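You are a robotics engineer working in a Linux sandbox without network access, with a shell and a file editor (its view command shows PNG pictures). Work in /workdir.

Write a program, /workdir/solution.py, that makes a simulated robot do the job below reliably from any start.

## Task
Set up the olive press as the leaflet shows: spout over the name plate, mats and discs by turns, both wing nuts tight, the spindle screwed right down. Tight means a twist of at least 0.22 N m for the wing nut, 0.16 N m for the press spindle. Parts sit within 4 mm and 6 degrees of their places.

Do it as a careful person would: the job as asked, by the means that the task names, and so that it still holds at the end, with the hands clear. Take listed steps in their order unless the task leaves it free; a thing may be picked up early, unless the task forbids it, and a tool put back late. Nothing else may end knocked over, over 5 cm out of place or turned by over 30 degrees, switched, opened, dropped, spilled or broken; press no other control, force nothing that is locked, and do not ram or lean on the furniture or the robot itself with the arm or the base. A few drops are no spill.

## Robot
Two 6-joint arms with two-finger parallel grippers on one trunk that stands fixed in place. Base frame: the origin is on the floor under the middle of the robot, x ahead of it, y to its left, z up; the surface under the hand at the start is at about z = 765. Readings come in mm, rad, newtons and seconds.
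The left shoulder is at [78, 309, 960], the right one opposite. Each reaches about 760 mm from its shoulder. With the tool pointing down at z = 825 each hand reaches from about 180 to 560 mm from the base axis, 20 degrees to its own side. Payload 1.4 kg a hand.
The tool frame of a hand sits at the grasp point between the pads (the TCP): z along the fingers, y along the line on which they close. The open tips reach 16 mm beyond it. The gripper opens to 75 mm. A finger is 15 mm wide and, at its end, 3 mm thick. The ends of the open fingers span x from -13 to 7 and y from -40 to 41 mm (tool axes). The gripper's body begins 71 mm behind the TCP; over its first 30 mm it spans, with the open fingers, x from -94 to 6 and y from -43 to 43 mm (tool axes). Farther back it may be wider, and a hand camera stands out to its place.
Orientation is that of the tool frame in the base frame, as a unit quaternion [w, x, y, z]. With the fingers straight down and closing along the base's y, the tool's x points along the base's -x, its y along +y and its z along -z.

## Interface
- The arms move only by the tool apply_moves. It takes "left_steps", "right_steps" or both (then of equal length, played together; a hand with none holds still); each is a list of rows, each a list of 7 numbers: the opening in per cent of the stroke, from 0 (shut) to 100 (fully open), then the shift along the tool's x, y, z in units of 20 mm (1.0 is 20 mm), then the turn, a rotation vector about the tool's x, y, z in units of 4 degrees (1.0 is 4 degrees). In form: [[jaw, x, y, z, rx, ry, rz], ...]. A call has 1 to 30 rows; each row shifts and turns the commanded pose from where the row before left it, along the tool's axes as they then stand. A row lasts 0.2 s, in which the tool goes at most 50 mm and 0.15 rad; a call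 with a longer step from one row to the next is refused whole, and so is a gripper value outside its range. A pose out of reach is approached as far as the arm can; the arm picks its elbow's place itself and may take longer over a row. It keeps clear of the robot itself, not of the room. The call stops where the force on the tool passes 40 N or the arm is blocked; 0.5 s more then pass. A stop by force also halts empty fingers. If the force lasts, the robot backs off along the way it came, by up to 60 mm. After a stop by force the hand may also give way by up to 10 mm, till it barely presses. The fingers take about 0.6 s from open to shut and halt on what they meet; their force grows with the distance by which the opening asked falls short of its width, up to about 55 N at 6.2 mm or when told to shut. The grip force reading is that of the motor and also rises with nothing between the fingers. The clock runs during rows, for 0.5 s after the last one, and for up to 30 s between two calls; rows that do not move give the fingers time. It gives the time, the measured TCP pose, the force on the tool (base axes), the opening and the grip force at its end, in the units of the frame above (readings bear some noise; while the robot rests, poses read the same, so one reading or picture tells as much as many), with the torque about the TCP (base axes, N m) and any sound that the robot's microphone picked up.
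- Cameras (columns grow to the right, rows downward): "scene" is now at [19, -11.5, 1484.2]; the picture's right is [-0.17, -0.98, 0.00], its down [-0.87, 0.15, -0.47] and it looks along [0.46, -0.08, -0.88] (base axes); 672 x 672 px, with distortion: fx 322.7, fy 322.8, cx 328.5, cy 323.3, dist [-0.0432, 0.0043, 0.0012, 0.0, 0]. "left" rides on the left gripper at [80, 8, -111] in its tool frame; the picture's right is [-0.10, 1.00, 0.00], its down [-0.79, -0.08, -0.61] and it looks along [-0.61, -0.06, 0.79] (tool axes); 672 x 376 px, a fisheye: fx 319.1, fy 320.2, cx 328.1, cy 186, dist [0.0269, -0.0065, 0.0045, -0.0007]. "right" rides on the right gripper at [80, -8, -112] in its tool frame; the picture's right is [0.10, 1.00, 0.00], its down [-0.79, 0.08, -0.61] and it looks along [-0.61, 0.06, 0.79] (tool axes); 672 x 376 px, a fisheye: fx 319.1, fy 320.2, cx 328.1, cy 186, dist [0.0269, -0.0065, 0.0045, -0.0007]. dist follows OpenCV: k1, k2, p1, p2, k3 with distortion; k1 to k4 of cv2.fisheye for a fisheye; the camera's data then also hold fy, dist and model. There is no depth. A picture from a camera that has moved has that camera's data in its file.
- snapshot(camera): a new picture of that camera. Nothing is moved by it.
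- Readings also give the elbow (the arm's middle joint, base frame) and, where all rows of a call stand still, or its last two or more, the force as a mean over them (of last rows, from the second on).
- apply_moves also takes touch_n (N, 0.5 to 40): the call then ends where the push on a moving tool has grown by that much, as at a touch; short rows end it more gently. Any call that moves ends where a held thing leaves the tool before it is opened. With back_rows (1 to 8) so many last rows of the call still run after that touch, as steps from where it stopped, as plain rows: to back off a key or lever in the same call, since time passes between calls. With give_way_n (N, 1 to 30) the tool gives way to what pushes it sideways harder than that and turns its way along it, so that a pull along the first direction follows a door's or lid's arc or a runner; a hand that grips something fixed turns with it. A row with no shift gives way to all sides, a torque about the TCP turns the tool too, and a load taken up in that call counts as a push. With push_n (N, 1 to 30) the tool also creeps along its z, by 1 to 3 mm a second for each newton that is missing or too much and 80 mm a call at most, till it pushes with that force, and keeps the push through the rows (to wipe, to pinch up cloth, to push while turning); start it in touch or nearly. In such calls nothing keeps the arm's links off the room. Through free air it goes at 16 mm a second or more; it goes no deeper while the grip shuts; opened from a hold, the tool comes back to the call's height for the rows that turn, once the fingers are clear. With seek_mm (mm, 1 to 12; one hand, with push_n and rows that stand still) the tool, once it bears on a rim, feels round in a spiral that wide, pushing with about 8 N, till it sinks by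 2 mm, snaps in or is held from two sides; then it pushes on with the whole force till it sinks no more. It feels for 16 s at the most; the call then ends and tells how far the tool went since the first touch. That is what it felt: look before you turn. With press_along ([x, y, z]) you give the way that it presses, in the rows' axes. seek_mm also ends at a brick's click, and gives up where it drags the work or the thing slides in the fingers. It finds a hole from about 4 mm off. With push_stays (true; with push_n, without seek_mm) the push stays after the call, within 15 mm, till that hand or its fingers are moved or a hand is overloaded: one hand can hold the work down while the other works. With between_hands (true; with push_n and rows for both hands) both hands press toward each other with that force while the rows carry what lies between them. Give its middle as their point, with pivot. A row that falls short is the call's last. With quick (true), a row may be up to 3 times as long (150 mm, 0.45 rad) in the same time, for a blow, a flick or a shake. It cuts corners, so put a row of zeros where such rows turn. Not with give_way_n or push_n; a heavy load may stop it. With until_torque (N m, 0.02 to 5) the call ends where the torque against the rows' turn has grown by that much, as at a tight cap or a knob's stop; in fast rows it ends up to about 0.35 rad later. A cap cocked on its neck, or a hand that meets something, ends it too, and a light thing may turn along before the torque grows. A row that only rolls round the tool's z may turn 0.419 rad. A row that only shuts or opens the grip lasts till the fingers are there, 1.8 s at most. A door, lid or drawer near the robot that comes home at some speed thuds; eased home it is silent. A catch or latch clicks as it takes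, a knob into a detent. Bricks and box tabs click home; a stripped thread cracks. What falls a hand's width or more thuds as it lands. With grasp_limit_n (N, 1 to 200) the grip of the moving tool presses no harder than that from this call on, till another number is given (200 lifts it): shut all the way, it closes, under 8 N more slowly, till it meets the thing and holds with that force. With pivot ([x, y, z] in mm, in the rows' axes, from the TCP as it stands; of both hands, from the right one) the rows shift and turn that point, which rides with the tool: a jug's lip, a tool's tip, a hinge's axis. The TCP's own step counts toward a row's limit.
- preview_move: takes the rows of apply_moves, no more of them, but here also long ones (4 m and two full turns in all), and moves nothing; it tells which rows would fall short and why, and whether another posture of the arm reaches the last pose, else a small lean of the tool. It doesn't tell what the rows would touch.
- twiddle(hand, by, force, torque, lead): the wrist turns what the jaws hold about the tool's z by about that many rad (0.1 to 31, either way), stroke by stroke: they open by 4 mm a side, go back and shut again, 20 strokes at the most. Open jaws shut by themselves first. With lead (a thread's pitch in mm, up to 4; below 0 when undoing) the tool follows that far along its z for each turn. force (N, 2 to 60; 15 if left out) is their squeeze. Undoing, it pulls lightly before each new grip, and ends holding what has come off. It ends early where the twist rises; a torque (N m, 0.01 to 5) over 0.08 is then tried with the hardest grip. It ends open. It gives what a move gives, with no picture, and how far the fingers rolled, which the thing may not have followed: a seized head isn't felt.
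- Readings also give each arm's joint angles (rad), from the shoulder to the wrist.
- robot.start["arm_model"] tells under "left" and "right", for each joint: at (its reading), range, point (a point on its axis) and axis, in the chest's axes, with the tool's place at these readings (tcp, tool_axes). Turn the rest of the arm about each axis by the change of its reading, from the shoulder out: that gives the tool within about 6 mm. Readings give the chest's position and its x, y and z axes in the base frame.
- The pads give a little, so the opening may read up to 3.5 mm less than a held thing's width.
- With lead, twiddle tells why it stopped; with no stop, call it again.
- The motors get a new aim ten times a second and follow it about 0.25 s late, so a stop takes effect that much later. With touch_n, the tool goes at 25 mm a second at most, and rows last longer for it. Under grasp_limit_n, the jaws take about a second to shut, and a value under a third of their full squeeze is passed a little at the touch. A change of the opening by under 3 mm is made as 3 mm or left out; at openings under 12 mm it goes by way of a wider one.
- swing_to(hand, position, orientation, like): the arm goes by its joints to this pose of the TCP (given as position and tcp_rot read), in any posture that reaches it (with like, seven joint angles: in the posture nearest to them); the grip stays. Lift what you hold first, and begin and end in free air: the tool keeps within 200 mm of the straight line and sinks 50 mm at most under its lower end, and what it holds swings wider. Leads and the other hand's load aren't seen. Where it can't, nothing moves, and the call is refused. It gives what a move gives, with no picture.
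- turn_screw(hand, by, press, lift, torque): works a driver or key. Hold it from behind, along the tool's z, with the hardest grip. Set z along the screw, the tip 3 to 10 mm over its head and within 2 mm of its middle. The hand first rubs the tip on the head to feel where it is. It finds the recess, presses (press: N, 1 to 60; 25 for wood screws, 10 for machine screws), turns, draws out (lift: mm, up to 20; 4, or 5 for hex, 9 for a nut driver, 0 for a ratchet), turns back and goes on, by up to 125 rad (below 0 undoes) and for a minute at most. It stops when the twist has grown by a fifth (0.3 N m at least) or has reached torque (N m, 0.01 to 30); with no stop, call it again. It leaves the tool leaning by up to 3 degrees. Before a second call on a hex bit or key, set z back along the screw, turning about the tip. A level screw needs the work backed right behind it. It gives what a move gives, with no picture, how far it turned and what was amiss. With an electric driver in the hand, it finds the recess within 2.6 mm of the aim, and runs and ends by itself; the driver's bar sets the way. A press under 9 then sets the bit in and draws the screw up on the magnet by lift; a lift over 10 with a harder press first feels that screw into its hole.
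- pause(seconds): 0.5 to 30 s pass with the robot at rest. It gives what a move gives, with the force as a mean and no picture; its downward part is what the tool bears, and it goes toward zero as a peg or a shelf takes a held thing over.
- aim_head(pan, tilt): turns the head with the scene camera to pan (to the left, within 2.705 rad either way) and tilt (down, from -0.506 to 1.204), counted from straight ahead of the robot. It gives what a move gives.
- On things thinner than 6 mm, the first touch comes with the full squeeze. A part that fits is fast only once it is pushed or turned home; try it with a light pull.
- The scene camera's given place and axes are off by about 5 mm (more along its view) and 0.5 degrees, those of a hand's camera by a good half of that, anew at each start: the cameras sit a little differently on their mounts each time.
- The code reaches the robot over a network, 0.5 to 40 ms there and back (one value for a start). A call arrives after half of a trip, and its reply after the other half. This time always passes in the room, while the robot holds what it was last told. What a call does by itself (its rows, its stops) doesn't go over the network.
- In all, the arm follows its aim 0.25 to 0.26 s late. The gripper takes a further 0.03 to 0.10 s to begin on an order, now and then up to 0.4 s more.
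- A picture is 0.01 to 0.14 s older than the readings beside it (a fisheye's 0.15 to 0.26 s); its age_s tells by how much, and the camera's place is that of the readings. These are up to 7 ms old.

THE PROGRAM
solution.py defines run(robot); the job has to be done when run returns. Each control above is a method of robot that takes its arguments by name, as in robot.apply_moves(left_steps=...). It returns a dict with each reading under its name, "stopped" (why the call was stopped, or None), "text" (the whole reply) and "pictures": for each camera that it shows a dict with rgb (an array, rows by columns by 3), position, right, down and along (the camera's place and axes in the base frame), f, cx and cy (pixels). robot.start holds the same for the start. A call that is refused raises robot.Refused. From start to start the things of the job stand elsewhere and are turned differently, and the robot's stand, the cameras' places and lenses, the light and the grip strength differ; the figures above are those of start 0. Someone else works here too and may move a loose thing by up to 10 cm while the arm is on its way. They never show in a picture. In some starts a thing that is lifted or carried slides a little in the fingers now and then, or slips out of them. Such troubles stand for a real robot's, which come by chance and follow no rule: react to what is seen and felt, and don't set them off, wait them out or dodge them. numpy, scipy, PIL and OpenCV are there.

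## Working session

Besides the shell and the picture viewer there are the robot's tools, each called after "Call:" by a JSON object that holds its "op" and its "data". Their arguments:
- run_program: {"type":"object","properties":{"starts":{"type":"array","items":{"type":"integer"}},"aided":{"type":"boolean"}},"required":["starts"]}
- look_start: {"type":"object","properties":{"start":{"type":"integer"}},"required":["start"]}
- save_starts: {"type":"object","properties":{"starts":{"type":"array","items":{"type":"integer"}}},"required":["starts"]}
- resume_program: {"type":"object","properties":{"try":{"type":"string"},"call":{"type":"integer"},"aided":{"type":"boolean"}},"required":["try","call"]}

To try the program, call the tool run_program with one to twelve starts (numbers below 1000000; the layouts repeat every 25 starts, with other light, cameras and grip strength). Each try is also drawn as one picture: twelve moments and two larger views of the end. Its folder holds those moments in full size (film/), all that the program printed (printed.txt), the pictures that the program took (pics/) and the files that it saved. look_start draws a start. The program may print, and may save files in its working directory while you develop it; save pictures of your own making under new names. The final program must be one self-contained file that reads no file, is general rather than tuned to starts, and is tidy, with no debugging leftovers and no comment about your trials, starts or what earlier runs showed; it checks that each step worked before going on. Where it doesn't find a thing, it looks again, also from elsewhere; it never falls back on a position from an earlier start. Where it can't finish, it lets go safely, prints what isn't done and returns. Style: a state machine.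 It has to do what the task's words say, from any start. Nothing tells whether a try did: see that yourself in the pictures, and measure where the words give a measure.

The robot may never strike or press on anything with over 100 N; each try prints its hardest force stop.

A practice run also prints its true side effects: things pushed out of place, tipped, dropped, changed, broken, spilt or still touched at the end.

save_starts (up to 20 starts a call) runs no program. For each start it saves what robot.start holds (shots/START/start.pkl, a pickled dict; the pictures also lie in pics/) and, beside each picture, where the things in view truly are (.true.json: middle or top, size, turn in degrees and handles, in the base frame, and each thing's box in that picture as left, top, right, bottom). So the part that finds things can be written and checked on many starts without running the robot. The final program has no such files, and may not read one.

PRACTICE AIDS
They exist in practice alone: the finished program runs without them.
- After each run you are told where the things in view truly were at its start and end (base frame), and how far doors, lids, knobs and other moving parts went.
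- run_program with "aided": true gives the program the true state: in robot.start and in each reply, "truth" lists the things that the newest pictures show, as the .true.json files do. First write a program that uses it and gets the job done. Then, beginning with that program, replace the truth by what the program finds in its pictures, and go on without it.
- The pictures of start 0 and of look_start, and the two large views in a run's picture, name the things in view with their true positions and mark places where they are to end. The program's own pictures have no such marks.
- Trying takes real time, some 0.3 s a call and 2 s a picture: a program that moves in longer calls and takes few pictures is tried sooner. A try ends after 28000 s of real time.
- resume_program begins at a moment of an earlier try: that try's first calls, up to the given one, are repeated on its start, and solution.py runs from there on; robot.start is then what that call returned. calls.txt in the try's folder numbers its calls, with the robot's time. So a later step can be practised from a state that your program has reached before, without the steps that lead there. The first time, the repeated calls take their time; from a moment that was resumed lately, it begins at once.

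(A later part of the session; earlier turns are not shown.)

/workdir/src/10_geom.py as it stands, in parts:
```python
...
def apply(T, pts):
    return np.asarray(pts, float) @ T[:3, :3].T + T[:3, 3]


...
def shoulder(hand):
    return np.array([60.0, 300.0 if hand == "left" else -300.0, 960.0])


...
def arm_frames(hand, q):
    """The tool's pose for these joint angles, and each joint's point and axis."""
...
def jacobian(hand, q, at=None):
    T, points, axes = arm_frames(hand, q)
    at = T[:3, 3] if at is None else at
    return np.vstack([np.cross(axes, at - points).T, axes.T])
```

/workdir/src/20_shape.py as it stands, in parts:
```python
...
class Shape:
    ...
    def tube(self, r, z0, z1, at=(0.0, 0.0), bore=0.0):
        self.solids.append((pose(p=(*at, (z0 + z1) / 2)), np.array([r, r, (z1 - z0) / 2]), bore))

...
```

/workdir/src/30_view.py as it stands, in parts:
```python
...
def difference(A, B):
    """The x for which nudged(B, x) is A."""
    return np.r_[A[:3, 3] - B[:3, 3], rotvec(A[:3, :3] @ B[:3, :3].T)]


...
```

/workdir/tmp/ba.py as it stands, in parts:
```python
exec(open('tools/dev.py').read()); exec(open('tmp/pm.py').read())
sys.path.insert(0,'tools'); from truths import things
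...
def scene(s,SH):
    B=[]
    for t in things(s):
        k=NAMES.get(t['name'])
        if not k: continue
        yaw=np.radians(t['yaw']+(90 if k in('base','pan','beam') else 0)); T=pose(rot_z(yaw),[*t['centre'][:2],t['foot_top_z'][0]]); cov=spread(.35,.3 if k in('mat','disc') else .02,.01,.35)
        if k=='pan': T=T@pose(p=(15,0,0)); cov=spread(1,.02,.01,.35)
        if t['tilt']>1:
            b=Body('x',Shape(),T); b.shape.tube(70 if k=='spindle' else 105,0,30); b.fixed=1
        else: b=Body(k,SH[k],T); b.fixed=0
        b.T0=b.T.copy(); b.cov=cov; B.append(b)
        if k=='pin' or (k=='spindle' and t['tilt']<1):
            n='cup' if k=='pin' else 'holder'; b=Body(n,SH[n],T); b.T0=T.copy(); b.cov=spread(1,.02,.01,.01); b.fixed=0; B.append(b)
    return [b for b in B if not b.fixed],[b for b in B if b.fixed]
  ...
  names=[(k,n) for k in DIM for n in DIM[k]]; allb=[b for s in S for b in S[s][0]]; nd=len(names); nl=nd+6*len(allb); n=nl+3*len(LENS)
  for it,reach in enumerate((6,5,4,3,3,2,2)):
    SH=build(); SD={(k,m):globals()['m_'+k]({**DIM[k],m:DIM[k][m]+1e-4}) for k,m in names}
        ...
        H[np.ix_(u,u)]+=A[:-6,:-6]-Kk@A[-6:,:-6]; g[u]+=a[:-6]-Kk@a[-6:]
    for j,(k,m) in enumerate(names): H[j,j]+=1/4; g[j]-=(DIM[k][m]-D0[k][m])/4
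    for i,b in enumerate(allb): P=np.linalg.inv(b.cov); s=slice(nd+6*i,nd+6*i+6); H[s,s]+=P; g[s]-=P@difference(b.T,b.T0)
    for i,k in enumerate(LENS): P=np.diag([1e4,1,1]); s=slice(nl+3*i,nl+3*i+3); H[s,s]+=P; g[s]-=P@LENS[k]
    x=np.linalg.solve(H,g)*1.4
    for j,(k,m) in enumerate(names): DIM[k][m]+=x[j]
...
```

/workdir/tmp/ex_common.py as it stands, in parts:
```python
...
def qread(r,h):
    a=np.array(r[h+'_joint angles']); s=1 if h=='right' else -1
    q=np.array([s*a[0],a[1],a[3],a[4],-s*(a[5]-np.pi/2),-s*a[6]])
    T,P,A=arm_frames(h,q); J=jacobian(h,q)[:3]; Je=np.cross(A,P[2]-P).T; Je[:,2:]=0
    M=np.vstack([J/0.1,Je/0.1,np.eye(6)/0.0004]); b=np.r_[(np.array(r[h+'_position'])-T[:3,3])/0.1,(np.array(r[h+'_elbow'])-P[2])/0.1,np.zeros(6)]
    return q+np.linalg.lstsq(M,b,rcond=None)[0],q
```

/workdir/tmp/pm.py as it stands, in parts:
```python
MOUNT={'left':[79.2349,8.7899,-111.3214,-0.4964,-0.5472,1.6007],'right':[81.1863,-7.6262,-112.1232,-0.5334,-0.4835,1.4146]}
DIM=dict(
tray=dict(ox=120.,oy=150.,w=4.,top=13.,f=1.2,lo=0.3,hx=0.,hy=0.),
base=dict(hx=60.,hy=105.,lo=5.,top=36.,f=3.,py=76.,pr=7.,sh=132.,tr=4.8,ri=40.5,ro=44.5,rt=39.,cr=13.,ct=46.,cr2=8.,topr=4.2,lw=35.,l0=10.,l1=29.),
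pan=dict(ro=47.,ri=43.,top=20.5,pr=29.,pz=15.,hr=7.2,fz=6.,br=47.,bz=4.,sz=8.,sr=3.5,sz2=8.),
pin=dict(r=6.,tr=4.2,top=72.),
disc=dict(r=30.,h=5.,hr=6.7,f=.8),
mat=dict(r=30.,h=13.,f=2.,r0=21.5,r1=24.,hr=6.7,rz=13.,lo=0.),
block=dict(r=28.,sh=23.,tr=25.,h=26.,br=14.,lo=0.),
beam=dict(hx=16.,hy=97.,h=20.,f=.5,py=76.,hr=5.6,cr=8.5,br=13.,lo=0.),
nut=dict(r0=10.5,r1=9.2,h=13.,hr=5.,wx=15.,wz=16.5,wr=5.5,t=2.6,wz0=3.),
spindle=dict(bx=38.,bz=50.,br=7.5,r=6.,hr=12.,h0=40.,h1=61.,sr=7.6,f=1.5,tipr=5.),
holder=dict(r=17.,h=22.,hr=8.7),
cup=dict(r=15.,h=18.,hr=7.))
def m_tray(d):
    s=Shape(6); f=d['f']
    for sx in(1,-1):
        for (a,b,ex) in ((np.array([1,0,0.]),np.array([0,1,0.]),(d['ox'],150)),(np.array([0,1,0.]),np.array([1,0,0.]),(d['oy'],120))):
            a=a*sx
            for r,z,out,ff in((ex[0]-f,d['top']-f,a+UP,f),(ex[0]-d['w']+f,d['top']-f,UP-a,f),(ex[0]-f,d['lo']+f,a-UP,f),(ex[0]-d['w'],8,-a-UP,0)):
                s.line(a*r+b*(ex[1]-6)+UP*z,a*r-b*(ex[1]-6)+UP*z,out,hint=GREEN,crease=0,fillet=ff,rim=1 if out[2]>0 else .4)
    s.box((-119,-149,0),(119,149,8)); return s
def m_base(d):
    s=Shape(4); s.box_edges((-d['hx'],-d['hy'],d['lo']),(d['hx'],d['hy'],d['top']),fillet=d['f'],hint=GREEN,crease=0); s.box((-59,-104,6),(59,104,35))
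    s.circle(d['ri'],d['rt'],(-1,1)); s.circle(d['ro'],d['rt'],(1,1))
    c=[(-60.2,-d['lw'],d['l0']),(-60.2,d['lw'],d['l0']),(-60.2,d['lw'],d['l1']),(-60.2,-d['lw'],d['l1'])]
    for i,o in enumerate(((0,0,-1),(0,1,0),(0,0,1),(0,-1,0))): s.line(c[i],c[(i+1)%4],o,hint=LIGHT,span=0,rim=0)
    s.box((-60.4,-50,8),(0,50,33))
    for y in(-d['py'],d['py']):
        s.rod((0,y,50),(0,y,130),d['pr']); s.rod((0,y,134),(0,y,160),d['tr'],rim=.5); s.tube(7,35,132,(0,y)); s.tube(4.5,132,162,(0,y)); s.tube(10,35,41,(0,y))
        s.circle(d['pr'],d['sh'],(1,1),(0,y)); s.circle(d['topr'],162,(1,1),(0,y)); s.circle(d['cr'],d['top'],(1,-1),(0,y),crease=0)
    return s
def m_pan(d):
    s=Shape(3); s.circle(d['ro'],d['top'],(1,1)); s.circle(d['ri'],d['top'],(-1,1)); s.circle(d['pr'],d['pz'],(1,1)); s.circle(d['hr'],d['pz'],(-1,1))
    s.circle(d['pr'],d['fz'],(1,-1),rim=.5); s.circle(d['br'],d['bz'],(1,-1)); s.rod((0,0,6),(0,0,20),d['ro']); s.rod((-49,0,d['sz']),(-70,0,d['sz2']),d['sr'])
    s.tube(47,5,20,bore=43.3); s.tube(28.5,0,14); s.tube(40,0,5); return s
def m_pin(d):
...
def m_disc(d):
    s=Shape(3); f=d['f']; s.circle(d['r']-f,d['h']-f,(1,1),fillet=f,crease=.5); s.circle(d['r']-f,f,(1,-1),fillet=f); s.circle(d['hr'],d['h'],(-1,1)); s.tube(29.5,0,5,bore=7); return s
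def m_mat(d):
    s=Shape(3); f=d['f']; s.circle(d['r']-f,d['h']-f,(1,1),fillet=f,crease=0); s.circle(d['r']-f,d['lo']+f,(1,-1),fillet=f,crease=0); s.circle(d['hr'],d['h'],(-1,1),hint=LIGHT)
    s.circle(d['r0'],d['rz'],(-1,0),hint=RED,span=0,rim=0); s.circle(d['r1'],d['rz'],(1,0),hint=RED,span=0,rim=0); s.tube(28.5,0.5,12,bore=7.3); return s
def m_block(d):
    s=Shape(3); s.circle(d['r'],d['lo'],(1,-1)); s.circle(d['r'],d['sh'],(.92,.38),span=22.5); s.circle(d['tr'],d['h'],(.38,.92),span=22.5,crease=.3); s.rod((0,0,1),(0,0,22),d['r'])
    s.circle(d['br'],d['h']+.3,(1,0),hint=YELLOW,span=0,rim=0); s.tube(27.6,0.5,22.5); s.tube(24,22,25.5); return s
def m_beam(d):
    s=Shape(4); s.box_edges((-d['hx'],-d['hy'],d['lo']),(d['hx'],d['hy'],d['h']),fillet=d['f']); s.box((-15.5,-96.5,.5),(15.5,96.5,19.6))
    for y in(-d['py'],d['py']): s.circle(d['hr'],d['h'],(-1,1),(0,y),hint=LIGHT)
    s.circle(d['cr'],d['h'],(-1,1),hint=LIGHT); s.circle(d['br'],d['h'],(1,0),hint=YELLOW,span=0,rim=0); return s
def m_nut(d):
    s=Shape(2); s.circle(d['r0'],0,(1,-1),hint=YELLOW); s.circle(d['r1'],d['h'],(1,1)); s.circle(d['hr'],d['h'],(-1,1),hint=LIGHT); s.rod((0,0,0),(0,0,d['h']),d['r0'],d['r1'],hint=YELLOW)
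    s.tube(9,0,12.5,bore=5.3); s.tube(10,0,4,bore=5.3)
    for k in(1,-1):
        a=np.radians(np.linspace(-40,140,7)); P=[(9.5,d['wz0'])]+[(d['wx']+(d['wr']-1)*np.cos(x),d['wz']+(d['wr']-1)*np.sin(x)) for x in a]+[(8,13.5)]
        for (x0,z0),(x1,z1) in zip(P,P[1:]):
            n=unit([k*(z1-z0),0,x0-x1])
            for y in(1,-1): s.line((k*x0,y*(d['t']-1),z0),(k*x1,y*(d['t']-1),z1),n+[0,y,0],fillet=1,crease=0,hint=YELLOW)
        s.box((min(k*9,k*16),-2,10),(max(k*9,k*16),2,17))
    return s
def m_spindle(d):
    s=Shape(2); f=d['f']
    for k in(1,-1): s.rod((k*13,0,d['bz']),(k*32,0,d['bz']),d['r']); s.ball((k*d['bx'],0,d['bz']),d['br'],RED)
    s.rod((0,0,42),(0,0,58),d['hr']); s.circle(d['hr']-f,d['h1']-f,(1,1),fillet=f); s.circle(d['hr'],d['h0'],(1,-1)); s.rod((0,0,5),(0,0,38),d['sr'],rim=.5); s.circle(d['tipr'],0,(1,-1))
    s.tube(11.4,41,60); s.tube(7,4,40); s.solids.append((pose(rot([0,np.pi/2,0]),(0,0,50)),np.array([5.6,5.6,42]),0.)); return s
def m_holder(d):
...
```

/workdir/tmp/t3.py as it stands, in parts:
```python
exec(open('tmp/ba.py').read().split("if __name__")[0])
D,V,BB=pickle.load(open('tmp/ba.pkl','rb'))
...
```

View /workdir/tmp/m.png

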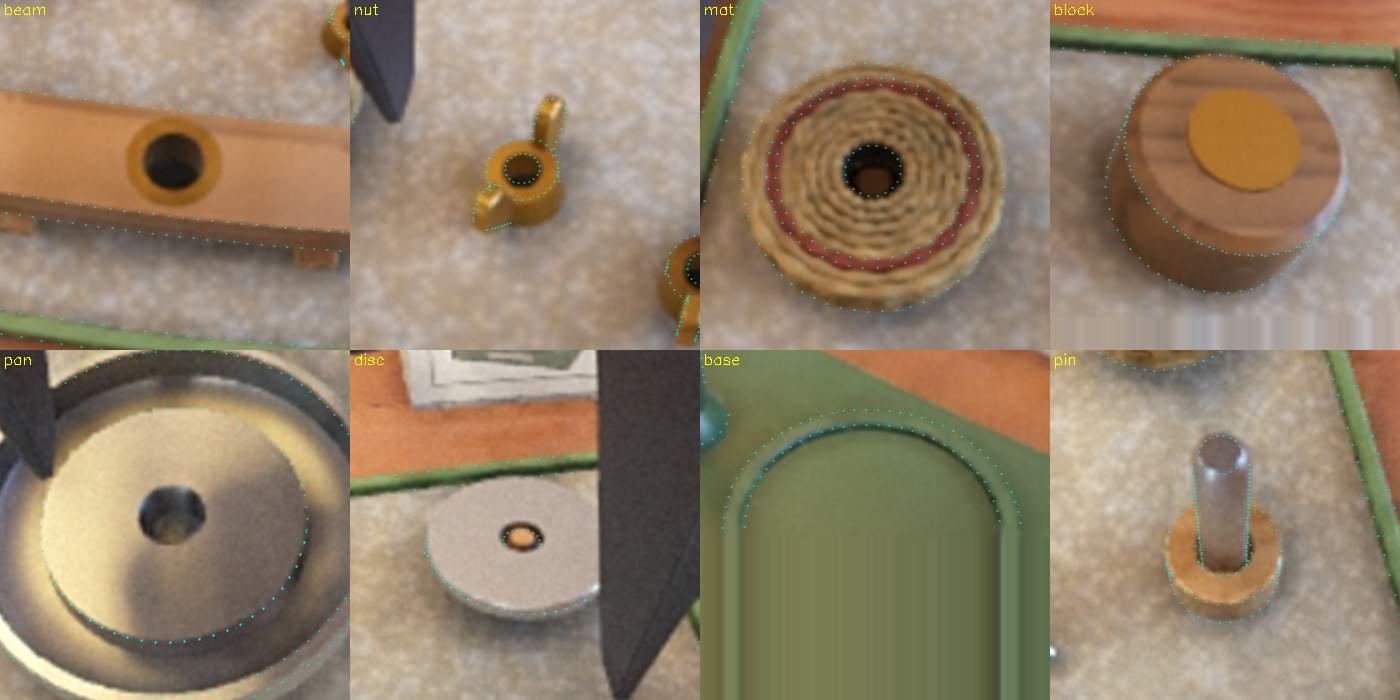

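```bash
cd /workdir && python - <<'E'
s=open('tmp/pm.py').read()
i=s.index('DIM=dict('); j=s.index('def m_tray')
s=s[:i]+'''DIM=dict(
tray=dict(ox=120.,oy=150.,w=6.,top=12.,f=1.0,lo=0.3),
base=dict(hx=60.,hy=105.,lo=4.,top=36.,f=5.,py=75.,pr=7.,sh=132.,tr=4.6,ri=40.5,ro=44.5,rt=39.,cr=13.5,topr=4.,lw=43.,l0=9.,l1=26.),
pan=dict(ro=47.,ri=43.6,top=20.5,pr=30.,pz=14.,hr=7.,fz=6.,br=45.,bz=3.,sz=11.,sr=3.2,sz2=9.),
pin=dict(r=6.,tr=4.2,top=72.),
disc=dict(r=30.,h=5.,hr=6.7,f=.8),
mat=dict(r=30.,h=12.,f=1.5,r0=21.7,r1=23.8,hr=6.5,rz=13.,lo=0.),
block=dict(r=28.,sh=23.,tr=25.,h=26.,br=14.,lo=0.),
beam=dict(hx=16.,hy=97.,h=20.,f=.5,py=75.,hr=5.6,cr=8.5,br=13.,lo=0.),
nut=dict(r0=10.5,r1=9.2,h=13.,hr=4.7,wx=14.8,wz=16.3,wr=5.5,t=2.4,wz0=3.),
spindle=dict(bx=38.5,bz=51.,br=7.,r=5.5,hr=12.,h0=41.,h1=61.,sr=7.6,f=1.5,tipr=5.),
holder=dict(r=16.5,h=22.,hr=8.8),
cup=dict(r=15.,h=18.,hr=7.))
KNOWN={('tray','ox'),('tray','oy'),('base','hx'),('base','hy'),('pan','ro'),('pin','r'),('pin','top'),('disc','r'),('disc','h'),('block','r'),('block','h'),('block','lo'),('beam','hx'),('beam','hy'),('beam','h'),('beam','lo'),('spindle','h1'),('nut','r0')}
'''+s[j:]
s=s.replace("s.tube(47,5,20,bore=43.3); s.tube(28.5,0,14)","s.tube(d['ro']-.2,5,d['top']-.2,bore=d['ri']+.2); s.tube(d['pr']-.2,0,d['pz']-.2)")
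s=s.replace("s.tube(29.5,0,5,bore=7)","s.tube(29.3,0,d['h']-.3,bore=d['hr']+.3)")
s=s.replace("s.tube(28.5,0.5,12,bore=7.3)","s.tube(28.5,0.5,d['h']-.5,bore=7.3)")
s=s.replace("s.tube(27.6,0.5,22.5); s.tube(24,22,25.5)","s.tube(27.3,0.5,d['sh']-.3); s.tube(d['tr']-1,20,d['h']-.3)")
s=s.replace("(15.5,96.5,19.6)","(15.5,96.5,d['h']-.4)")
s=s.replace("s.tube(9,0,12.5,bore=5.3)","s.tube(d['r1']-.3,0,d['h']-.3,bore=5.3)")
s=s.replace("s.tube(11.4,41,60)","s.tube(11.2,42,d['h1']-1)")
s=s.replace("s.box((-59,-104,6),(59,104,35))","s.box((-57.5,-102.5,7),(57.5,102.5,33.5))")
open('tmp/pm.py','w').write(s)
s=open('tmp/ba.py').read()
s=s.replace("H[j,j]+=1/4; g[j]-=(DIM[k][m]-D0[k][m])/4","pw=400 if (k,m) in KNOWN else 1; H[j,j]+=pw; g[j]-=(DIM[k][m]-D0[k][m])*pw")
s=s.replace("x=np.linalg.solve(H,g)*1.4","x=np.linalg.solve(H,g)*1.15").replace("(6,5,4,3,3,2,2)","(5,4,3,3,2,2,2)")
s=s.replace(".3 if k in('mat','disc') else .02",".3 if k not in('tray','base') else .02")
open('tmp/ba.py','w').write(s)
E
cp tmp/ba.pkl tmp/ba0.pkl; (OMP_NUM_THREADS=1 OPENBLAS_NUM_THREADS=1 nohup python tmp/ba.py > tmp/ba.out 2>&1 &) ; 
cat > tmp/em.py <<'E'
exec(open('tools/dev.py').read()); exec(open('tmp/pm.py').read()); exec(open('tmp/ex_common.py').read())
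D,V,BB=pickle.load(open('tmp/ba0.pkl','rb')); mounts=pickle.load(open('tmp/mounts.pkl','rb'))
data={}
for s,d,T,q in V:
    if 'qc' in d and q[0]>.5 and q[1]>300:
        h=d['cam']; qr=qread(d['last'],h)[0]
        data.setdefault((s,h),[]).append((qr,d['qc'],T,d['last']))
for (s,h),L in data.items():
    M=mounts[s,h]; E=[];J=[]
    for qr,qc,T,_ in L:
        C=arm_frames(h,qr)[0]@M; E.append(difference(T,C)); Jq=jacobian(h,qr,C[:3,3]); 
        R=C[:3,:3]; Jm=np.zeros((6,6)); Jm[:3,:3]=R; Jm[3:,3:]=R
        Jb=np.eye(6); Jb[:3,3:]=np.cross(np.eye(3),C[:3,3]-shoulder(h)).T
        Tt,P,A=arm_frames(h,qr)
        ms=[((P[1]+P[2])/2,1.2,2),((P[2]+P[3])/2,1.0,3),(P[4],.5,4),(apply(Tt,[-35,0,-100]),.9,6)]
        tau=np.zeros(6)
        for p,m,n in ms: tau[:n]+=np.sum(np.cross(p-P,[0,0,-9.81e-3*m])*A,1)[:n]
        J.append(np.c_[Jq,Jq*tau,Jq*np.tanh((qc-qr)/.002),Jm,Jb])
    E=np.array(E);J=np.array(J); w=np.array([1,1,1,200,200,200.]); U=np.array([1,1,1,57.3,57.3,57.3])
    print(s,h,len(L),'mean',E.mean(0)*U,'sd',E.std(0)*U)
    for name,c in (('off',np.r_[0:6]),('off+sag',np.r_[0:6,7:12]),('off+sag+bl',np.r_[0:6,7:18]),('+mount',np.r_[0:6,7:24]),('+base',np.r_[0:6,7:30])):
        A=(J[:,:,c]*w[:,None]).reshape(-1,len(c)); x=np.linalg.solve(A.T@A+1e-3*np.eye(len(c)),A.T@(E*w).ravel()); r=E-J[:,:,c]@x
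        print('   ',name.ljust(11),np.sqrt((r**2).mean(0))*U, np.degrees(x) if name=='off+sag+bl' else '')
E
python tmp/em.py
```

```text
0 right 41 mean [-1.04 -0.11 -0.19 -0.61 -0.62  0.64] sd [1.53 0.91 1.05 0.19 0.33 0.21]
    off         [1.13 0.87 0.77 0.3  0.28 0.15] 
    off+sag     [1.1  0.88 0.62 0.29 0.25 0.16] 
    off+sag+bl  [1.07 0.9  0.61 0.29 0.24 0.12] [ 0.31 -0.77  0.02 -0.5  -0.67  0.49  0.05  0.11  0.26  0.15  0.63 -0.09  0.03 -0.01 -0.03  0.02 -0.09]
    +mount      [1.08 0.86 0.63 0.29 0.22 0.12] 
    +base       [1.06 0.77 0.45 0.12 0.19 0.1 ] 
0 left 44 mean [-5.19 -2.52 -2.01  0.78 -3.18 -1.32] sd [2.21 2.44 4.16 0.58 0.36 0.47]
    off         [1.94 2.93 2.47 0.43 0.25 0.16] 
    off+sag     [1.7  3.07 1.31 0.47 0.27 0.16] 
    off+sag+bl  [1.67 3.01 1.3  0.47 0.28 0.14] [-1.29 -3.16  4.6  -3.07  2.01 -0.63  0.17 -0.46  0.55  1.05 -0.44 -0.14 -0.08 -0.1  -0.07 -0.   -0.03]
    +mount      [1.54 2.96 1.42 0.45 0.29 0.16] 
    +base       [0.49 0.54 0.34 0.07 0.1  0.11] 
1 right 37 mean [-10.28   4.58  -2.33   1.86  -4.36  -2.08] sd [3.71 3.78 4.47 1.47 0.78 0.23]
    off         [3.49 4.86 4.85 0.14 0.16 0.16] 
    off+sag     [3.41 5.   2.31 0.22 0.47 0.16] 
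    off+sag+bl  [3.4  4.98 2.31 0.22 0.47 0.16] [ 0.49 -6.55  8.84 -5.39  0.09 -2.86  0.35 -0.92  1.71  2.34  8.46 -0.13  0.01  0.    0.02 -0.01  0.02]
    +mount      [3.38 4.96 2.3  0.22 0.47 0.15] 
    +base       [0.68 0.66 0.4  0.08 0.09 0.13] 
1 left 41 mean [-8.62 -3.52 -1.26 -1.44 -2.75  1.38] sd [2.59 2.17 2.61 0.67 0.54 0.17]
    off         [2.45 3.51 3.86 0.36 0.24 0.19] 
    off+sag     [2.34 3.62 1.97 0.31 0.43 0.23] 
    off+sag+bl  [2.31 3.57 1.98 0.31 0.43 0.24] [-0.9  -4.38  6.75 -3.62  0.57  2.07  0.24 -0.76  1.12  0.88  4.12  0.08 -0.   -0.06  0.07 -0.04  0.  ]
    +mount      [2.25 3.39 1.82 0.34 0.43 0.17] 
    +base       [0.36 0.44 0.33 0.08 0.08 0.11] 
3 right 41 mean [-2.69  0.3  -2.03  0.81 -1.51  0.09] sd [0.99 1.23 1.46 0.19 0.31 0.27]
    off         [1.48 1.73 1.79 0.38 0.25 0.2 ] 
    off+sag     [1.51 1.79 1.12 0.34 0.28 0.2 ] 
    off+sag+bl  [1.48 1.8  1.11 0.34 0.28 0.19] [-0.04 -2.04  1.25 -1.91  0.67 -0.14  0.11  0.06  0.33  1.56  6.11 -0.01  0.05 -0.02  0.03  0.01  0.01]
    +mount      [1.25 1.78 1.03 0.33 0.26 0.2 ] 
    +base       [0.66 0.56 0.46 0.09 0.12 0.15] 
3 left 40 mean [ 0.52  2.02 -1.47 -0.3   0.8   0.85] sd [1.19 1.   1.28 0.55 0.27 0.23]
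    off         [0.87 1.02 0.78 0.31 0.26 0.14] 
    off+sag     [0.88 1.03 0.73 0.3  0.18 0.14] 
    off+sag+bl  [0.85 0.96 0.72 0.3  0.18 0.11] [ 0.62  0.22 -1.02  0.33 -0.51  0.38  0.02  0.2   0.16  1.53  0.67 -0.1  -0.03  0.   -0.03  0.05 -0.07]
    +mount      [0.69 0.84 0.69 0.25 0.14 0.12] 
    +base       [0.47 0.47 0.37 0.08 0.08 0.11] 
16 right 35 mean [ 0.41  0.76  0.5   0.35  0.8  -1.07] sd [2.19 2.14 1.14 0.49 0.33 0.24]
    off         [1.44 1.66 0.84 0.26 0.27 0.2 ] 
    off+sag     [1.4  1.66 0.77 0.24 0.21 0.18] 
    off+sag+bl  [1.36 1.39 0.76 0.22 0.22 0.19] [-0.21  0.62 -1.41  0.79  0.22 -1.06 -0.01  0.15  0.31  1.26 -0.52 -0.22 -0.    0.01 -0.02 -0.05  0.06]
    +mount      [1.27 1.32 0.76 0.22 0.21 0.18] 
    +base       [0.82 0.67 0.6  0.09 0.17 0.12] 
16 left 44 mean [-4.49 -1.53 -1.37 -0.65 -1.7   1.49] sd [2.   1.12 1.69 0.38 0.35 0.19]
    off         [1.44 1.98 2.1  0.35 0.26 0.18] 
    off+sag     [1.39 2.   1.22 0.33 0.25 0.2 ] 
    off+sag+bl  [1.37 1.95 1.2  0.33 0.25 0.22] [-0.12 -2.72  2.69 -2.1   0.13  1.57  0.14 -0.14  0.62  0.38  6.86  0.08  0.04 -0.01 -0.02 -0.   -0.01]
    +mount      [1.36 1.86 1.18 0.32 0.26 0.19] 
    +base       [0.41 0.44 0.42 0.08 0.09 0.09] 
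```

```bash
cd /workdir && python - <<'E'
s=open('tmp/em.py').read()
s=s[:s.index("    print(s,h,len(L)")].replace("Jm,Jb])","Jm,Jb,Jq*(qr-[0,.5,1.2,1,0,0]),Jq*(qc-qr)])").replace("for (s,h),L in data.items():","OUT={}\nfor (s,h),L in data.items():")
s+='''
    for name,c in (('off+bt',np.r_[0:6,24:27]),('off+b',np.r_[0:6,24:29]),('off+bt+sag',np.r_[0:6,24:27,7:11]),('off+bt+mt',np.r_[0:6,24:27,18:21]),('off+bt+m',np.r_[0:6,24:27,18:23]),('off+bt+bl',np.r_[0:6,24:27,12:18]),('off+bt+lag',np.r_[0:6,24:27,36:42]),('off+bt+scale',np.r_[0:6,24:27,30:36]),('off+bt+sag+bl',np.r_[0:6,24:27,7:11,12:18]),('off+bt+sag+bl+m',np.r_[0:6,24:27,7:11,12:18,18:23]),('all',np.r_[0:6,7:42])):
        A=(J[:,:,c]*w[:,None]).reshape(-1,len(c)); x=np.linalg.solve(A.T@A+1e-3*np.eye(len(c)),A.T@(E*w).ravel()); r=E-J[:,:,c]@x
        OUT.setdefault(name,[]).append((np.sqrt((r**2).mean(0))*U,x*np.where(np.isin(c,np.r_[18:21,24:27]),1,57.3)))
for k,v in OUT.items():
    print(k.ljust(16),np.mean([a for a,b in v],0))
    if k in('off+bt','off+bt+sag+bl+m'): print(np.array([b for a,b in v]))
'''
open('tmp/em.py','w').write(s)
E
python tmp/em.py
```

```text
off+bt           [0.78 0.75 0.78 0.29 0.21 0.16]
[[  0.26  -0.18   0.73  -0.85  -0.64   0.57  -0.95   0.13   2.  ]
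 [ -0.36  -0.06   0.22  -2.7    1.77  -1.56 -11.28  -2.22   1.04]
 [  0.54  -0.24   0.12  -4.74   0.05  -2.86 -19.54  -4.7    1.84]
 [ -0.26   0.17  -0.61  -2.7    0.36   1.66 -14.61   2.92  -0.41]
 [ -0.06  -0.03  -0.14  -1.36   0.67  -0.08  -6.41  -0.77  -1.17]
 [  0.18   0.09   0.06   0.62  -0.41   0.82   2.14   2.18  -1.32]
 [  0.36  -0.02   0.13   0.71   0.07  -1.58   3.45  -3.17   0.21]
 [  0.22  -0.13   0.16  -1.79   0.07   1.28  -8.22   0.39   0.47]]
off+b            [0.77 0.73 0.57 0.16 0.19 0.16]
off+bt+sag       [0.73 0.72 0.7  0.27 0.18 0.16]
off+bt+mt        [0.7  0.7  0.76 0.29 0.21 0.16]
off+bt+m         [0.69 0.69 0.73 0.28 0.19 0.16]
off+bt+bl        [0.75 0.69 0.76 0.28 0.21 0.14]
off+bt+lag       [0.76 0.69 0.76 0.28 0.21 0.13]
off+bt+scale     [0.69 0.72 0.74 0.27 0.18 0.15]
off+bt+sag+bl    [0.7  0.67 0.69 0.26 0.17 0.13]
off+bt+sag+bl+m  [0.64 0.61 0.67 0.25 0.16 0.13]
[[  0.18  -0.44  -0.64  -0.94  -0.7    0.55  -1.28   0.11   2.59   0.03   0.28   0.11   0.75  -0.13   0.03  -0.02  -0.02   0.06  -0.07   0.2   -0.26   0.7    0.12
    0.12]
 [ -0.23  -0.68  -1.28  -2.41   1.75  -1.64 -11.16  -2.82  -0.61   0.06   0.28   0.19   0.4   -0.11  -0.02   0.01   0.01  -0.01   0.     0.02   0.58   0.26  -0.08
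    0.02]
 [  0.39  -0.63   0.32  -4.77   0.12  -2.68 -19.17  -4.42   1.56   0.04  -0.03   0.37   0.94  -0.13   0.    -0.01  -0.03  -0.05  -0.04   0.71  -0.05   0.26   0.01
   -0.07]
 [ -0.28  -0.25  -1.16  -2.41   0.45   1.78 -14.2    2.66  -2.03   0.05   0.06   0.25   0.36  -0.1    0.02   0.04   0.01   0.01  -0.02   0.46   0.22  -0.14  -0.15
   -0.13]
 [ -0.13  -0.18  -0.96  -1.31   0.57  -0.08  -6.4   -0.96  -0.66   0.02   0.18   0.24   0.49  -0.1    0.05  -0.02  -0.04  -0.04  -0.02   0.77   0.14   0.7   -0.27
    0.18]
 [  0.1   -0.49  -0.53   0.83  -0.32   1.02   2.86   1.94  -1.83   0.06   0.1    0.38   0.04  -0.09  -0.03   0.01   0.    -0.06  -0.03   0.86  -0.3    0.49  -0.22
   -0.14]
 [  0.18  -0.46  -0.08   0.82  -0.04  -1.52   3.68  -2.53  -0.15   0.04   0.01   0.54   0.9   -0.11  -0.01  -0.01  -0.    -0.09   0.     0.57  -0.66   0.75  -0.03
    0.25]
 [  0.21  -0.27  -0.89  -1.4    0.1    1.39  -8.1    0.11  -2.03   0.03   0.15   0.2   -1.1   -0.11   0.02  -0.01  -0.04  -0.09  -0.02   0.7    0.97  -0.84  -0.26
   -0.09]]
all              [0.58 0.55 0.41 0.09 0.11 0.11]
```

```bash
cd /workdir && cat tmp/ba.out; ls runs/008_start0 runs/008_start0/film; python -c "
from PIL import Image
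import glob
for f in sorted(glob.glob('runs/008_start0/film/*'))[:3]: print(f,Image.open(f).size)"
```

```text
runs/008_start0:
calls.txt
film
film.png
id.pkl
log.txt
pics
printed.txt
solution.py

runs/008_start0/film:
00_0s.png
01_10s.png
02_20s.png
03_31s.png
04_41s.png
05_52s.png
06_70s.png
07_80s.png
08_90s.png
09_105s.png
10_120s.png
11_128s.png
runs/008_start0/film/00_0s.png (640, 400)
runs/008_start0/film/01_10s.png (640, 400)
runs/008_start0/film/02_20s.png (640, 400)
```

```bash
cd /workdir && cat > tmp/fr.py <<'E'
exec(open('tools/dev.py').read()); exec(open('tmp/ex_common.py').read())
D,V,BB=pickle.load(open('tmp/ba0.pkl','rb'))
data={}
for s,d,T,q in V:
    if 'qc' in d: h=d['cam']; data.setdefault((s,h),[]).append((qread(d['last'],h)[0],d['qc']))
for (s,h),L in data.items():
    qr=np.array([a for a,b in L]); qc=np.array([b for a,b in L]); dq=np.degrees(qc[1:]-qc[:-1]); e=np.degrees(qc-qr)[1:]; tau=[]
    for q in qr[1:]:
        Tt,P,A=arm_frames(h,q); t=np.zeros(6)
        for p,m,n in [((P[1]+P[2])/2,1.2,2),((P[2]+P[3])/2,1.0,3),(P[4],.5,4),(apply(Tt,[-35,0,-100]),.9,6)]: t[:n]+=np.sum(np.cross(p-P,[0,0,-9.81e-3*m])*A,1)[:n]
        tau.append(t)
    tau=np.array(tau); out=''
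    for j in range(6):
        k=np.abs(dq[:,j])>3; A=np.c_[np.sign(dq[k,j]),tau[k,j]]; x=np.linalg.lstsq(A,e[k,j],rcond=None)[0]
        out+=' | %.2f %+.2f ±%.2f'%(*x,(e[k,j]-A@x).std())
    print(s,h[0],out)
E
python tmp/fr.py; head -c 2500 runs/008_start0/log.txt
```

```text
0 r  | 0.15 +0.00 ±0.18 | 0.26 -0.01 ±0.24 | 0.17 +0.03 ±0.33 | 0.21 -0.08 ±0.23 | 0.27 -0.48 ±0.16 | 0.22 +0.98 ±0.16
0 l  | 0.09 +0.00 ±0.16 | 0.28 +0.04 ±0.19 | 0.31 -0.09 ±0.33 | 0.35 +0.15 ±0.28 | 0.23 -0.26 ±0.17 | 0.18 +0.20 ±0.18
1 r  | 0.08 +0.00 ±0.14 | 0.25 -0.01 ±0.23 | 0.25 -0.03 ±0.30 | 0.25 +0.14 ±0.26 | 0.27 +0.44 ±0.16 | 0.17 +1.21 ±0.18
1 l  | 0.13 +0.00 ±0.13 | 0.26 +0.00 ±0.21 | 0.21 +0.03 ±0.29 | 0.20 -0.17 ±0.22 | 0.31 +1.16 ±0.15 | 0.24 -1.89 ±0.16
3 r  | 0.15 +0.00 ±0.16 | 0.33 +0.00 ±0.21 | 0.21 -0.02 ±0.31 | 0.29 +0.09 ±0.22 | 0.25 +0.17 ±0.15 | 0.21 -2.55 ±0.20
3 l  | 0.10 +0.00 ±0.11 | 0.36 -0.01 ±0.21 | 0.24 +0.02 ±0.33 | 0.21 -0.22 ±0.26 | 0.29 +0.38 ±0.13 | 0.30 +2.30 ±0.16
16 r  | 0.10 +0.00 ±0.16 | 0.31 +0.02 ±0.21 | 0.27 -0.03 ±0.25 | 0.26 -0.09 ±0.19 | 0.20 -0.33 ±0.15 | 0.17 -1.10 ±0.20
16 l  | 0.16 +0.00 ±0.11 | 0.33 -0.02 ±0.20 | 0.26 -0.01 ±0.34 | 0.36 +0.42 ±0.27 | 0.28 +0.02 ±0.11 | 0.26 +4.15 ±0.15
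right to [ 400. -150.  900.] err [0.5 3.5 4.1] [-0.18 -0.44  0.18] F [-4.7, -0.8, 0.3] None clk 1.4 [] 0.8s
right to [ 400.91 -149.59  900.  ] err [-0.41  1.89  2.6 ] [-0.32 -0.22 -0.07] F [-1.9, 0.3, 1.0] None clk 2.1 [] 0.4s
right to [ 401.82 -149.18  900.  ] err [-0.42  0.48  1.4 ] [-0.33 -0.22  0.04] F [-1.3, 0.3, 0.1] None clk 2.8 [] 0.4s
right to [ 402.73 -148.77  900.  ] err [-0.83  0.17  1.  ] [-0.33 -0.22  0.04] F [-1.9, -1.0, -0.2] None clk 3.5 [] 0.4s
right to [ 403.64 -148.36  900.  ] err [-1.74 -0.24  1.1 ] [-0.43 -0.24 -0.08] F [-1.8, -0.6, -0.3] None clk 4.3 [] 0.4s
right to [ 404.55 -147.95  900.  ] err [-1.65 -0.15  0.  ] [-0.47 -0.13  0.03] F [-2.0, -1.1, -0.3] None clk 5.0 [] 0.4s
right to [ 405.46 -147.54  900.  ] err [-1.36 -0.06 -0.3 ] [-0.47 -0.13  0.03] F [-1.9, -0.3, -0.4] None clk 5.8 [] 0.8s
right to [ 406.37 -147.13  900.  ] err [-0.77 -0.87 -0.4 ] [-0.44 -0.24  0.03] F [-1.4, -1.3, -0.6] None clk 6.5 [] 0.4s
right to [ 407.28 -146.72  900.  ] err [-0.18 -0.18  0.4 ] [-0.42 -0.37  0.05] F [-1.2, -0.5, 0.7] None clk 7.2 [] 0.4s
right to [ 406.37 -147.13  900.  ] err [ 0.73 -0.07  0.6 ] [-0.42 -0.37  0.05] F [0.8, 1.2, 0.0] None clk 7.9 [] 0.4s
right to [ 405.46 -147.54  900.  ] err [1.64 0.64 0.5 ] [-0.42 -0.37  0.05] F [0.6, -0.1, -0.2] None clk 8.7 [] 0.4s
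right to [ 404.55 -147.95  900.  ] err [ 2.05  0.25 -0.1 ] [-0.44 -0.26  0.05] F [2.0, 1.0, 0.6] None clk 9.4 [] 0.4s
right to [ 403.64 -148.36  900.  ] err [ 2.06  0.26 -0.4 ] [-0.44 -0.24  0.03] F [2.1, 0.9, -0.2] None clk 10.1 [] 0.4s
right to [ 402.73 -148.77  900.  ] err [ 1.27 -0.13 -0.8 ] [-0.49 -0.02  0.03] F [1.0, 0.8, 0.4] None clk 10.9 [] 0.8s
right to [ 401.82 -149.18  900.  ] err [ 0.78 -0.12 -1.7 ] [-0.65  0.18  0.02] F [2.6, 2.1, -0.4] None clk 11.6 [] 0.4s
right to [ 400.91 -149.59  900.  ] err [ 0.59 -0.91 -1.3 ] [-0.65  0.18  0.02] F [1.4, 1.4, 0.4] None clk 12.3 [] 0.4s
right to [ 400. -150.  900.] err [ 0.2 -1.  -2. ] [-0.65  0.18  0.02] F [1.7, 1.0, 0.4] None clk 13.1 [] 0.4s
right to [ 399.59 -149.09  900.  ] err [ 0.41 -1.51 -2.  ] [-0.67  0.29  0.03] F [1.0, 1.0, 0.6] None clk 13.8 [] 0.4s
right to [ 399.18 -148.18  900.  ] err [ 0.42 -1.82 -2.  ] [-0.69  0.28  0.14] F [0.5, 1.2, -0.2] None clk 14.5 [] 0.4s
right to [ 398.77 -147.27  900.  ] err [ 0.63 -2.33 -2.1 ] [-0.69  0.28  0.14] F [2.6, 0.8, 0.4] None clk 15.3 [] 0.4s
right to [ 398.36 -146.36  900.  ] err [-0.06 -1.64 -2.4 ] [-0.7   0.28  0.25] F [1.6, 0.6, 1.3] None clk 16.0 [] 0.8s
right to [ 
```

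```bash
cd /workdir && sleep 200; cat tmp/ba.out
```

```text
0 [0.47 0.51 0.54 0.58]
1 [0.54 0.58 0.6  0.63]
2 [0.55 0.59 0.62 0.65]
3 [0.56 0.6  0.63 0.66]
4 [0.51 0.56 0.59 0.62]
5 [0.52 0.57 0.6  0.64]
6 [0.52 0.57 0.6  0.64]
tray ox=120.10 oy=150.07 w=5.72 top=12.05 f=0.48 lo=0.93
      0:0.76/+0.1 1:0.72/-0.0 2:0.82/-0.1 3:0.65/-0.1 4:0.82/+0.0 7:0.49/-0.5 8:0.79/+0.1 9:0.56/+0.3 10:0.75/+0.1 11:0.67/+0.0 12:0.83/+0.1 13:0.62/+0.1 14:0.70/-0.2 15:0.61/-0.0
base hx=59.93 hy=105.10 lo=2.80 top=32.63 f=6.37 py=75.02 pr=7.09 sh=131.39 tr=4.53 ri=39.13 ro=45.06 rt=37.91 cr=13.41 topr=3.83 lw=43.15 l0=9.06 l1=26.08
      0:0.60/-0.3 1:0.82/-0.2 2:0.53/-0.2 3:0.86/+0.1 4:0.50/-0.8 6:0.78/-0.3 7:0.52/-0.1 8:0.77/-0.4 9:0.88/-0.1 10:0.70/-0.2 11:0.51/+0.0 12:0.23/-0.3 13:0.15/+0.1 14:0.89/-0.1 15:0.87/+0.1 16:0.87/+0.1 17:0.83/+0.0 18:0.65/-0.0 19:0.51/-0.0 20:0.43/+0.1 21:0.38/+0.0 22:0.41/+0.5 23:0.66/-0.1 24:0.50/+0.1 25:0.43/+0.1 26:0.33/-0.1 27:0.39/+0.5
pan ro=47.19 ri=43.53 top=20.41 pr=30.14 pz=13.73 hr=7.02 fz=6.24? br=44.08? bz=2.79? sz=11.52? sr=3.10 sz2=9.20?
      0:0.68/+0.0 1:0.80/+0.0 2:0.63/+0.0 3:0.74/+0.1 5:0.36/+0.1 6:0.57/-0.2 7:0.68/-0.0
pin r=5.94 tr=4.29 top=71.97
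      0:0.53/-0.1 1:0.56/-0.0
disc r=30.12 h=4.87 hr=6.42 f=1.56
      0:0.46/+0.2 1:0.55/-0.3 2:0.82/-0.0
mat r=29.76 h=11.94 f=1.16 r0=20.85 r1=24.56 hr=6.28 rz=11.82 lo=0.14
      0:0.55/+0.0 1:0.67/-0.1 2:0.67/+0.1 3:0.40/+0.1 4:0.42/+0.2
block r=27.79 sh=21.49 tr=24.82 h=25.81 br=13.53 lo=0.19
      0:0.62/-0.6 1:0.61/+0.1 2:0.35/-0.3 3:0.55/-0.3 4:0.52/-0.1
beam hx=15.99 hy=97.04 h=19.97 f=0.45 py=74.99 hr=4.97 cr=7.92 br=13.38 lo=0.02
      0:0.70/-0.1 1:0.72/-0.0 2:0.40/+0.1 3:0.67/-0.0 4:0.64/+0.0 5:0.49/-0.4 6:0.79/+0.1 7:0.53/-0.2 8:0.80/-0.2 9:0.40/-0.2 10:0.64/+0.1 11:0.50/-0.2 12:0.70/-0.0 13:0.76/+0.1 14:0.68/+0.1 15:0.34/+0.0
nut r0=10.45 r1=9.36 h=13.00? hr=4.36 wx=14.85 wz=16.79 wr=5.43 t=2.20 wz0=2.53?
spindle bx=38.89 bz=52.51 br=6.32 r=5.04 hr=12.44 h0=42.78 h1=60.91 sr=7.69 f=2.87? tipr=5.00?
      0:0.63/+0.0 1:0.59/+0.0 2:0.46/-0.4 3:0.44/+0.0 4:0.51/-0.2 5:0.61/-0.0 7:0.47/+0.3 8:0.61/-0.2
holder r=16.37 h=21.79 hr=9.05
      0:0.48/-0.1 1:0.42/-0.3 2:0.24/+0.3 3:0.57/+0.1
cup r=14.79 h=17.59 hr=7.16
      0:0.58/+0.1 1:0.34/-0.3 2:0.78/+0.1 3:0.59/-0.1
{(0, 'left'): [-0.08, 0.05, 0.87], (0, 'right'): [0.13, 0.52, -0.3], (1, 'left'): [-0.09, -0.1, 0.22], (1, 'right'): [-0.03, 0.58, -0.63], (3, 'left'): [-0.08, -0.01, 0.33], (3, 'right'): [-0.02, 0.74, -0.6], (16, 'left'): [-0.07, 0.27, 1.08], (16, 'right'): [0.16, 0.44, 0.28]}
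cup [ 69.7 -95.    8. ]mat [64.9 -5.1 20.1]mat [-35.2 100.1  19.8]mat [-70.1  -5.1  20.1]pan [-50.2 -88.1   8. ]disc [65.  95.  20.1]disc [-35.1   4.9  20. ]
cup [ 69.5 -95.3   8. ]mat [64.9 -5.3 20. ]mat [-35.1  99.8  20. ]mat [-70.2  -5.5  20. ]pan [-50.3 -88.3   8. ]holder [-60.3  99.7   8. ]disc [65.  94.9 20.2]disc [-35.2   4.7  20.2]
cup [ 69.6 -95.2   8. ]mat [65.  -5.4 20.1]mat [-35.1  99.8  19.8]mat [-70.   -5.3  20. ]pan [-50.2 -88.4   8. ]holder [-60.1  99.8   8. ]disc [64.9 94.8 20.3]disc [-35.2   4.5  20.2]
cup [ 69.6 -95.2   8. ]mat [64.9 -5.2 20. ]mat [-35.1 100.1  19.6]mat [-70.1  -5.3  20.4]pan [  -2.  -103.2    8. ]holder [-60.1 100.3   8. ]disc [65.  95.1 20.2]disc [-35.2   4.8  20.1]
```

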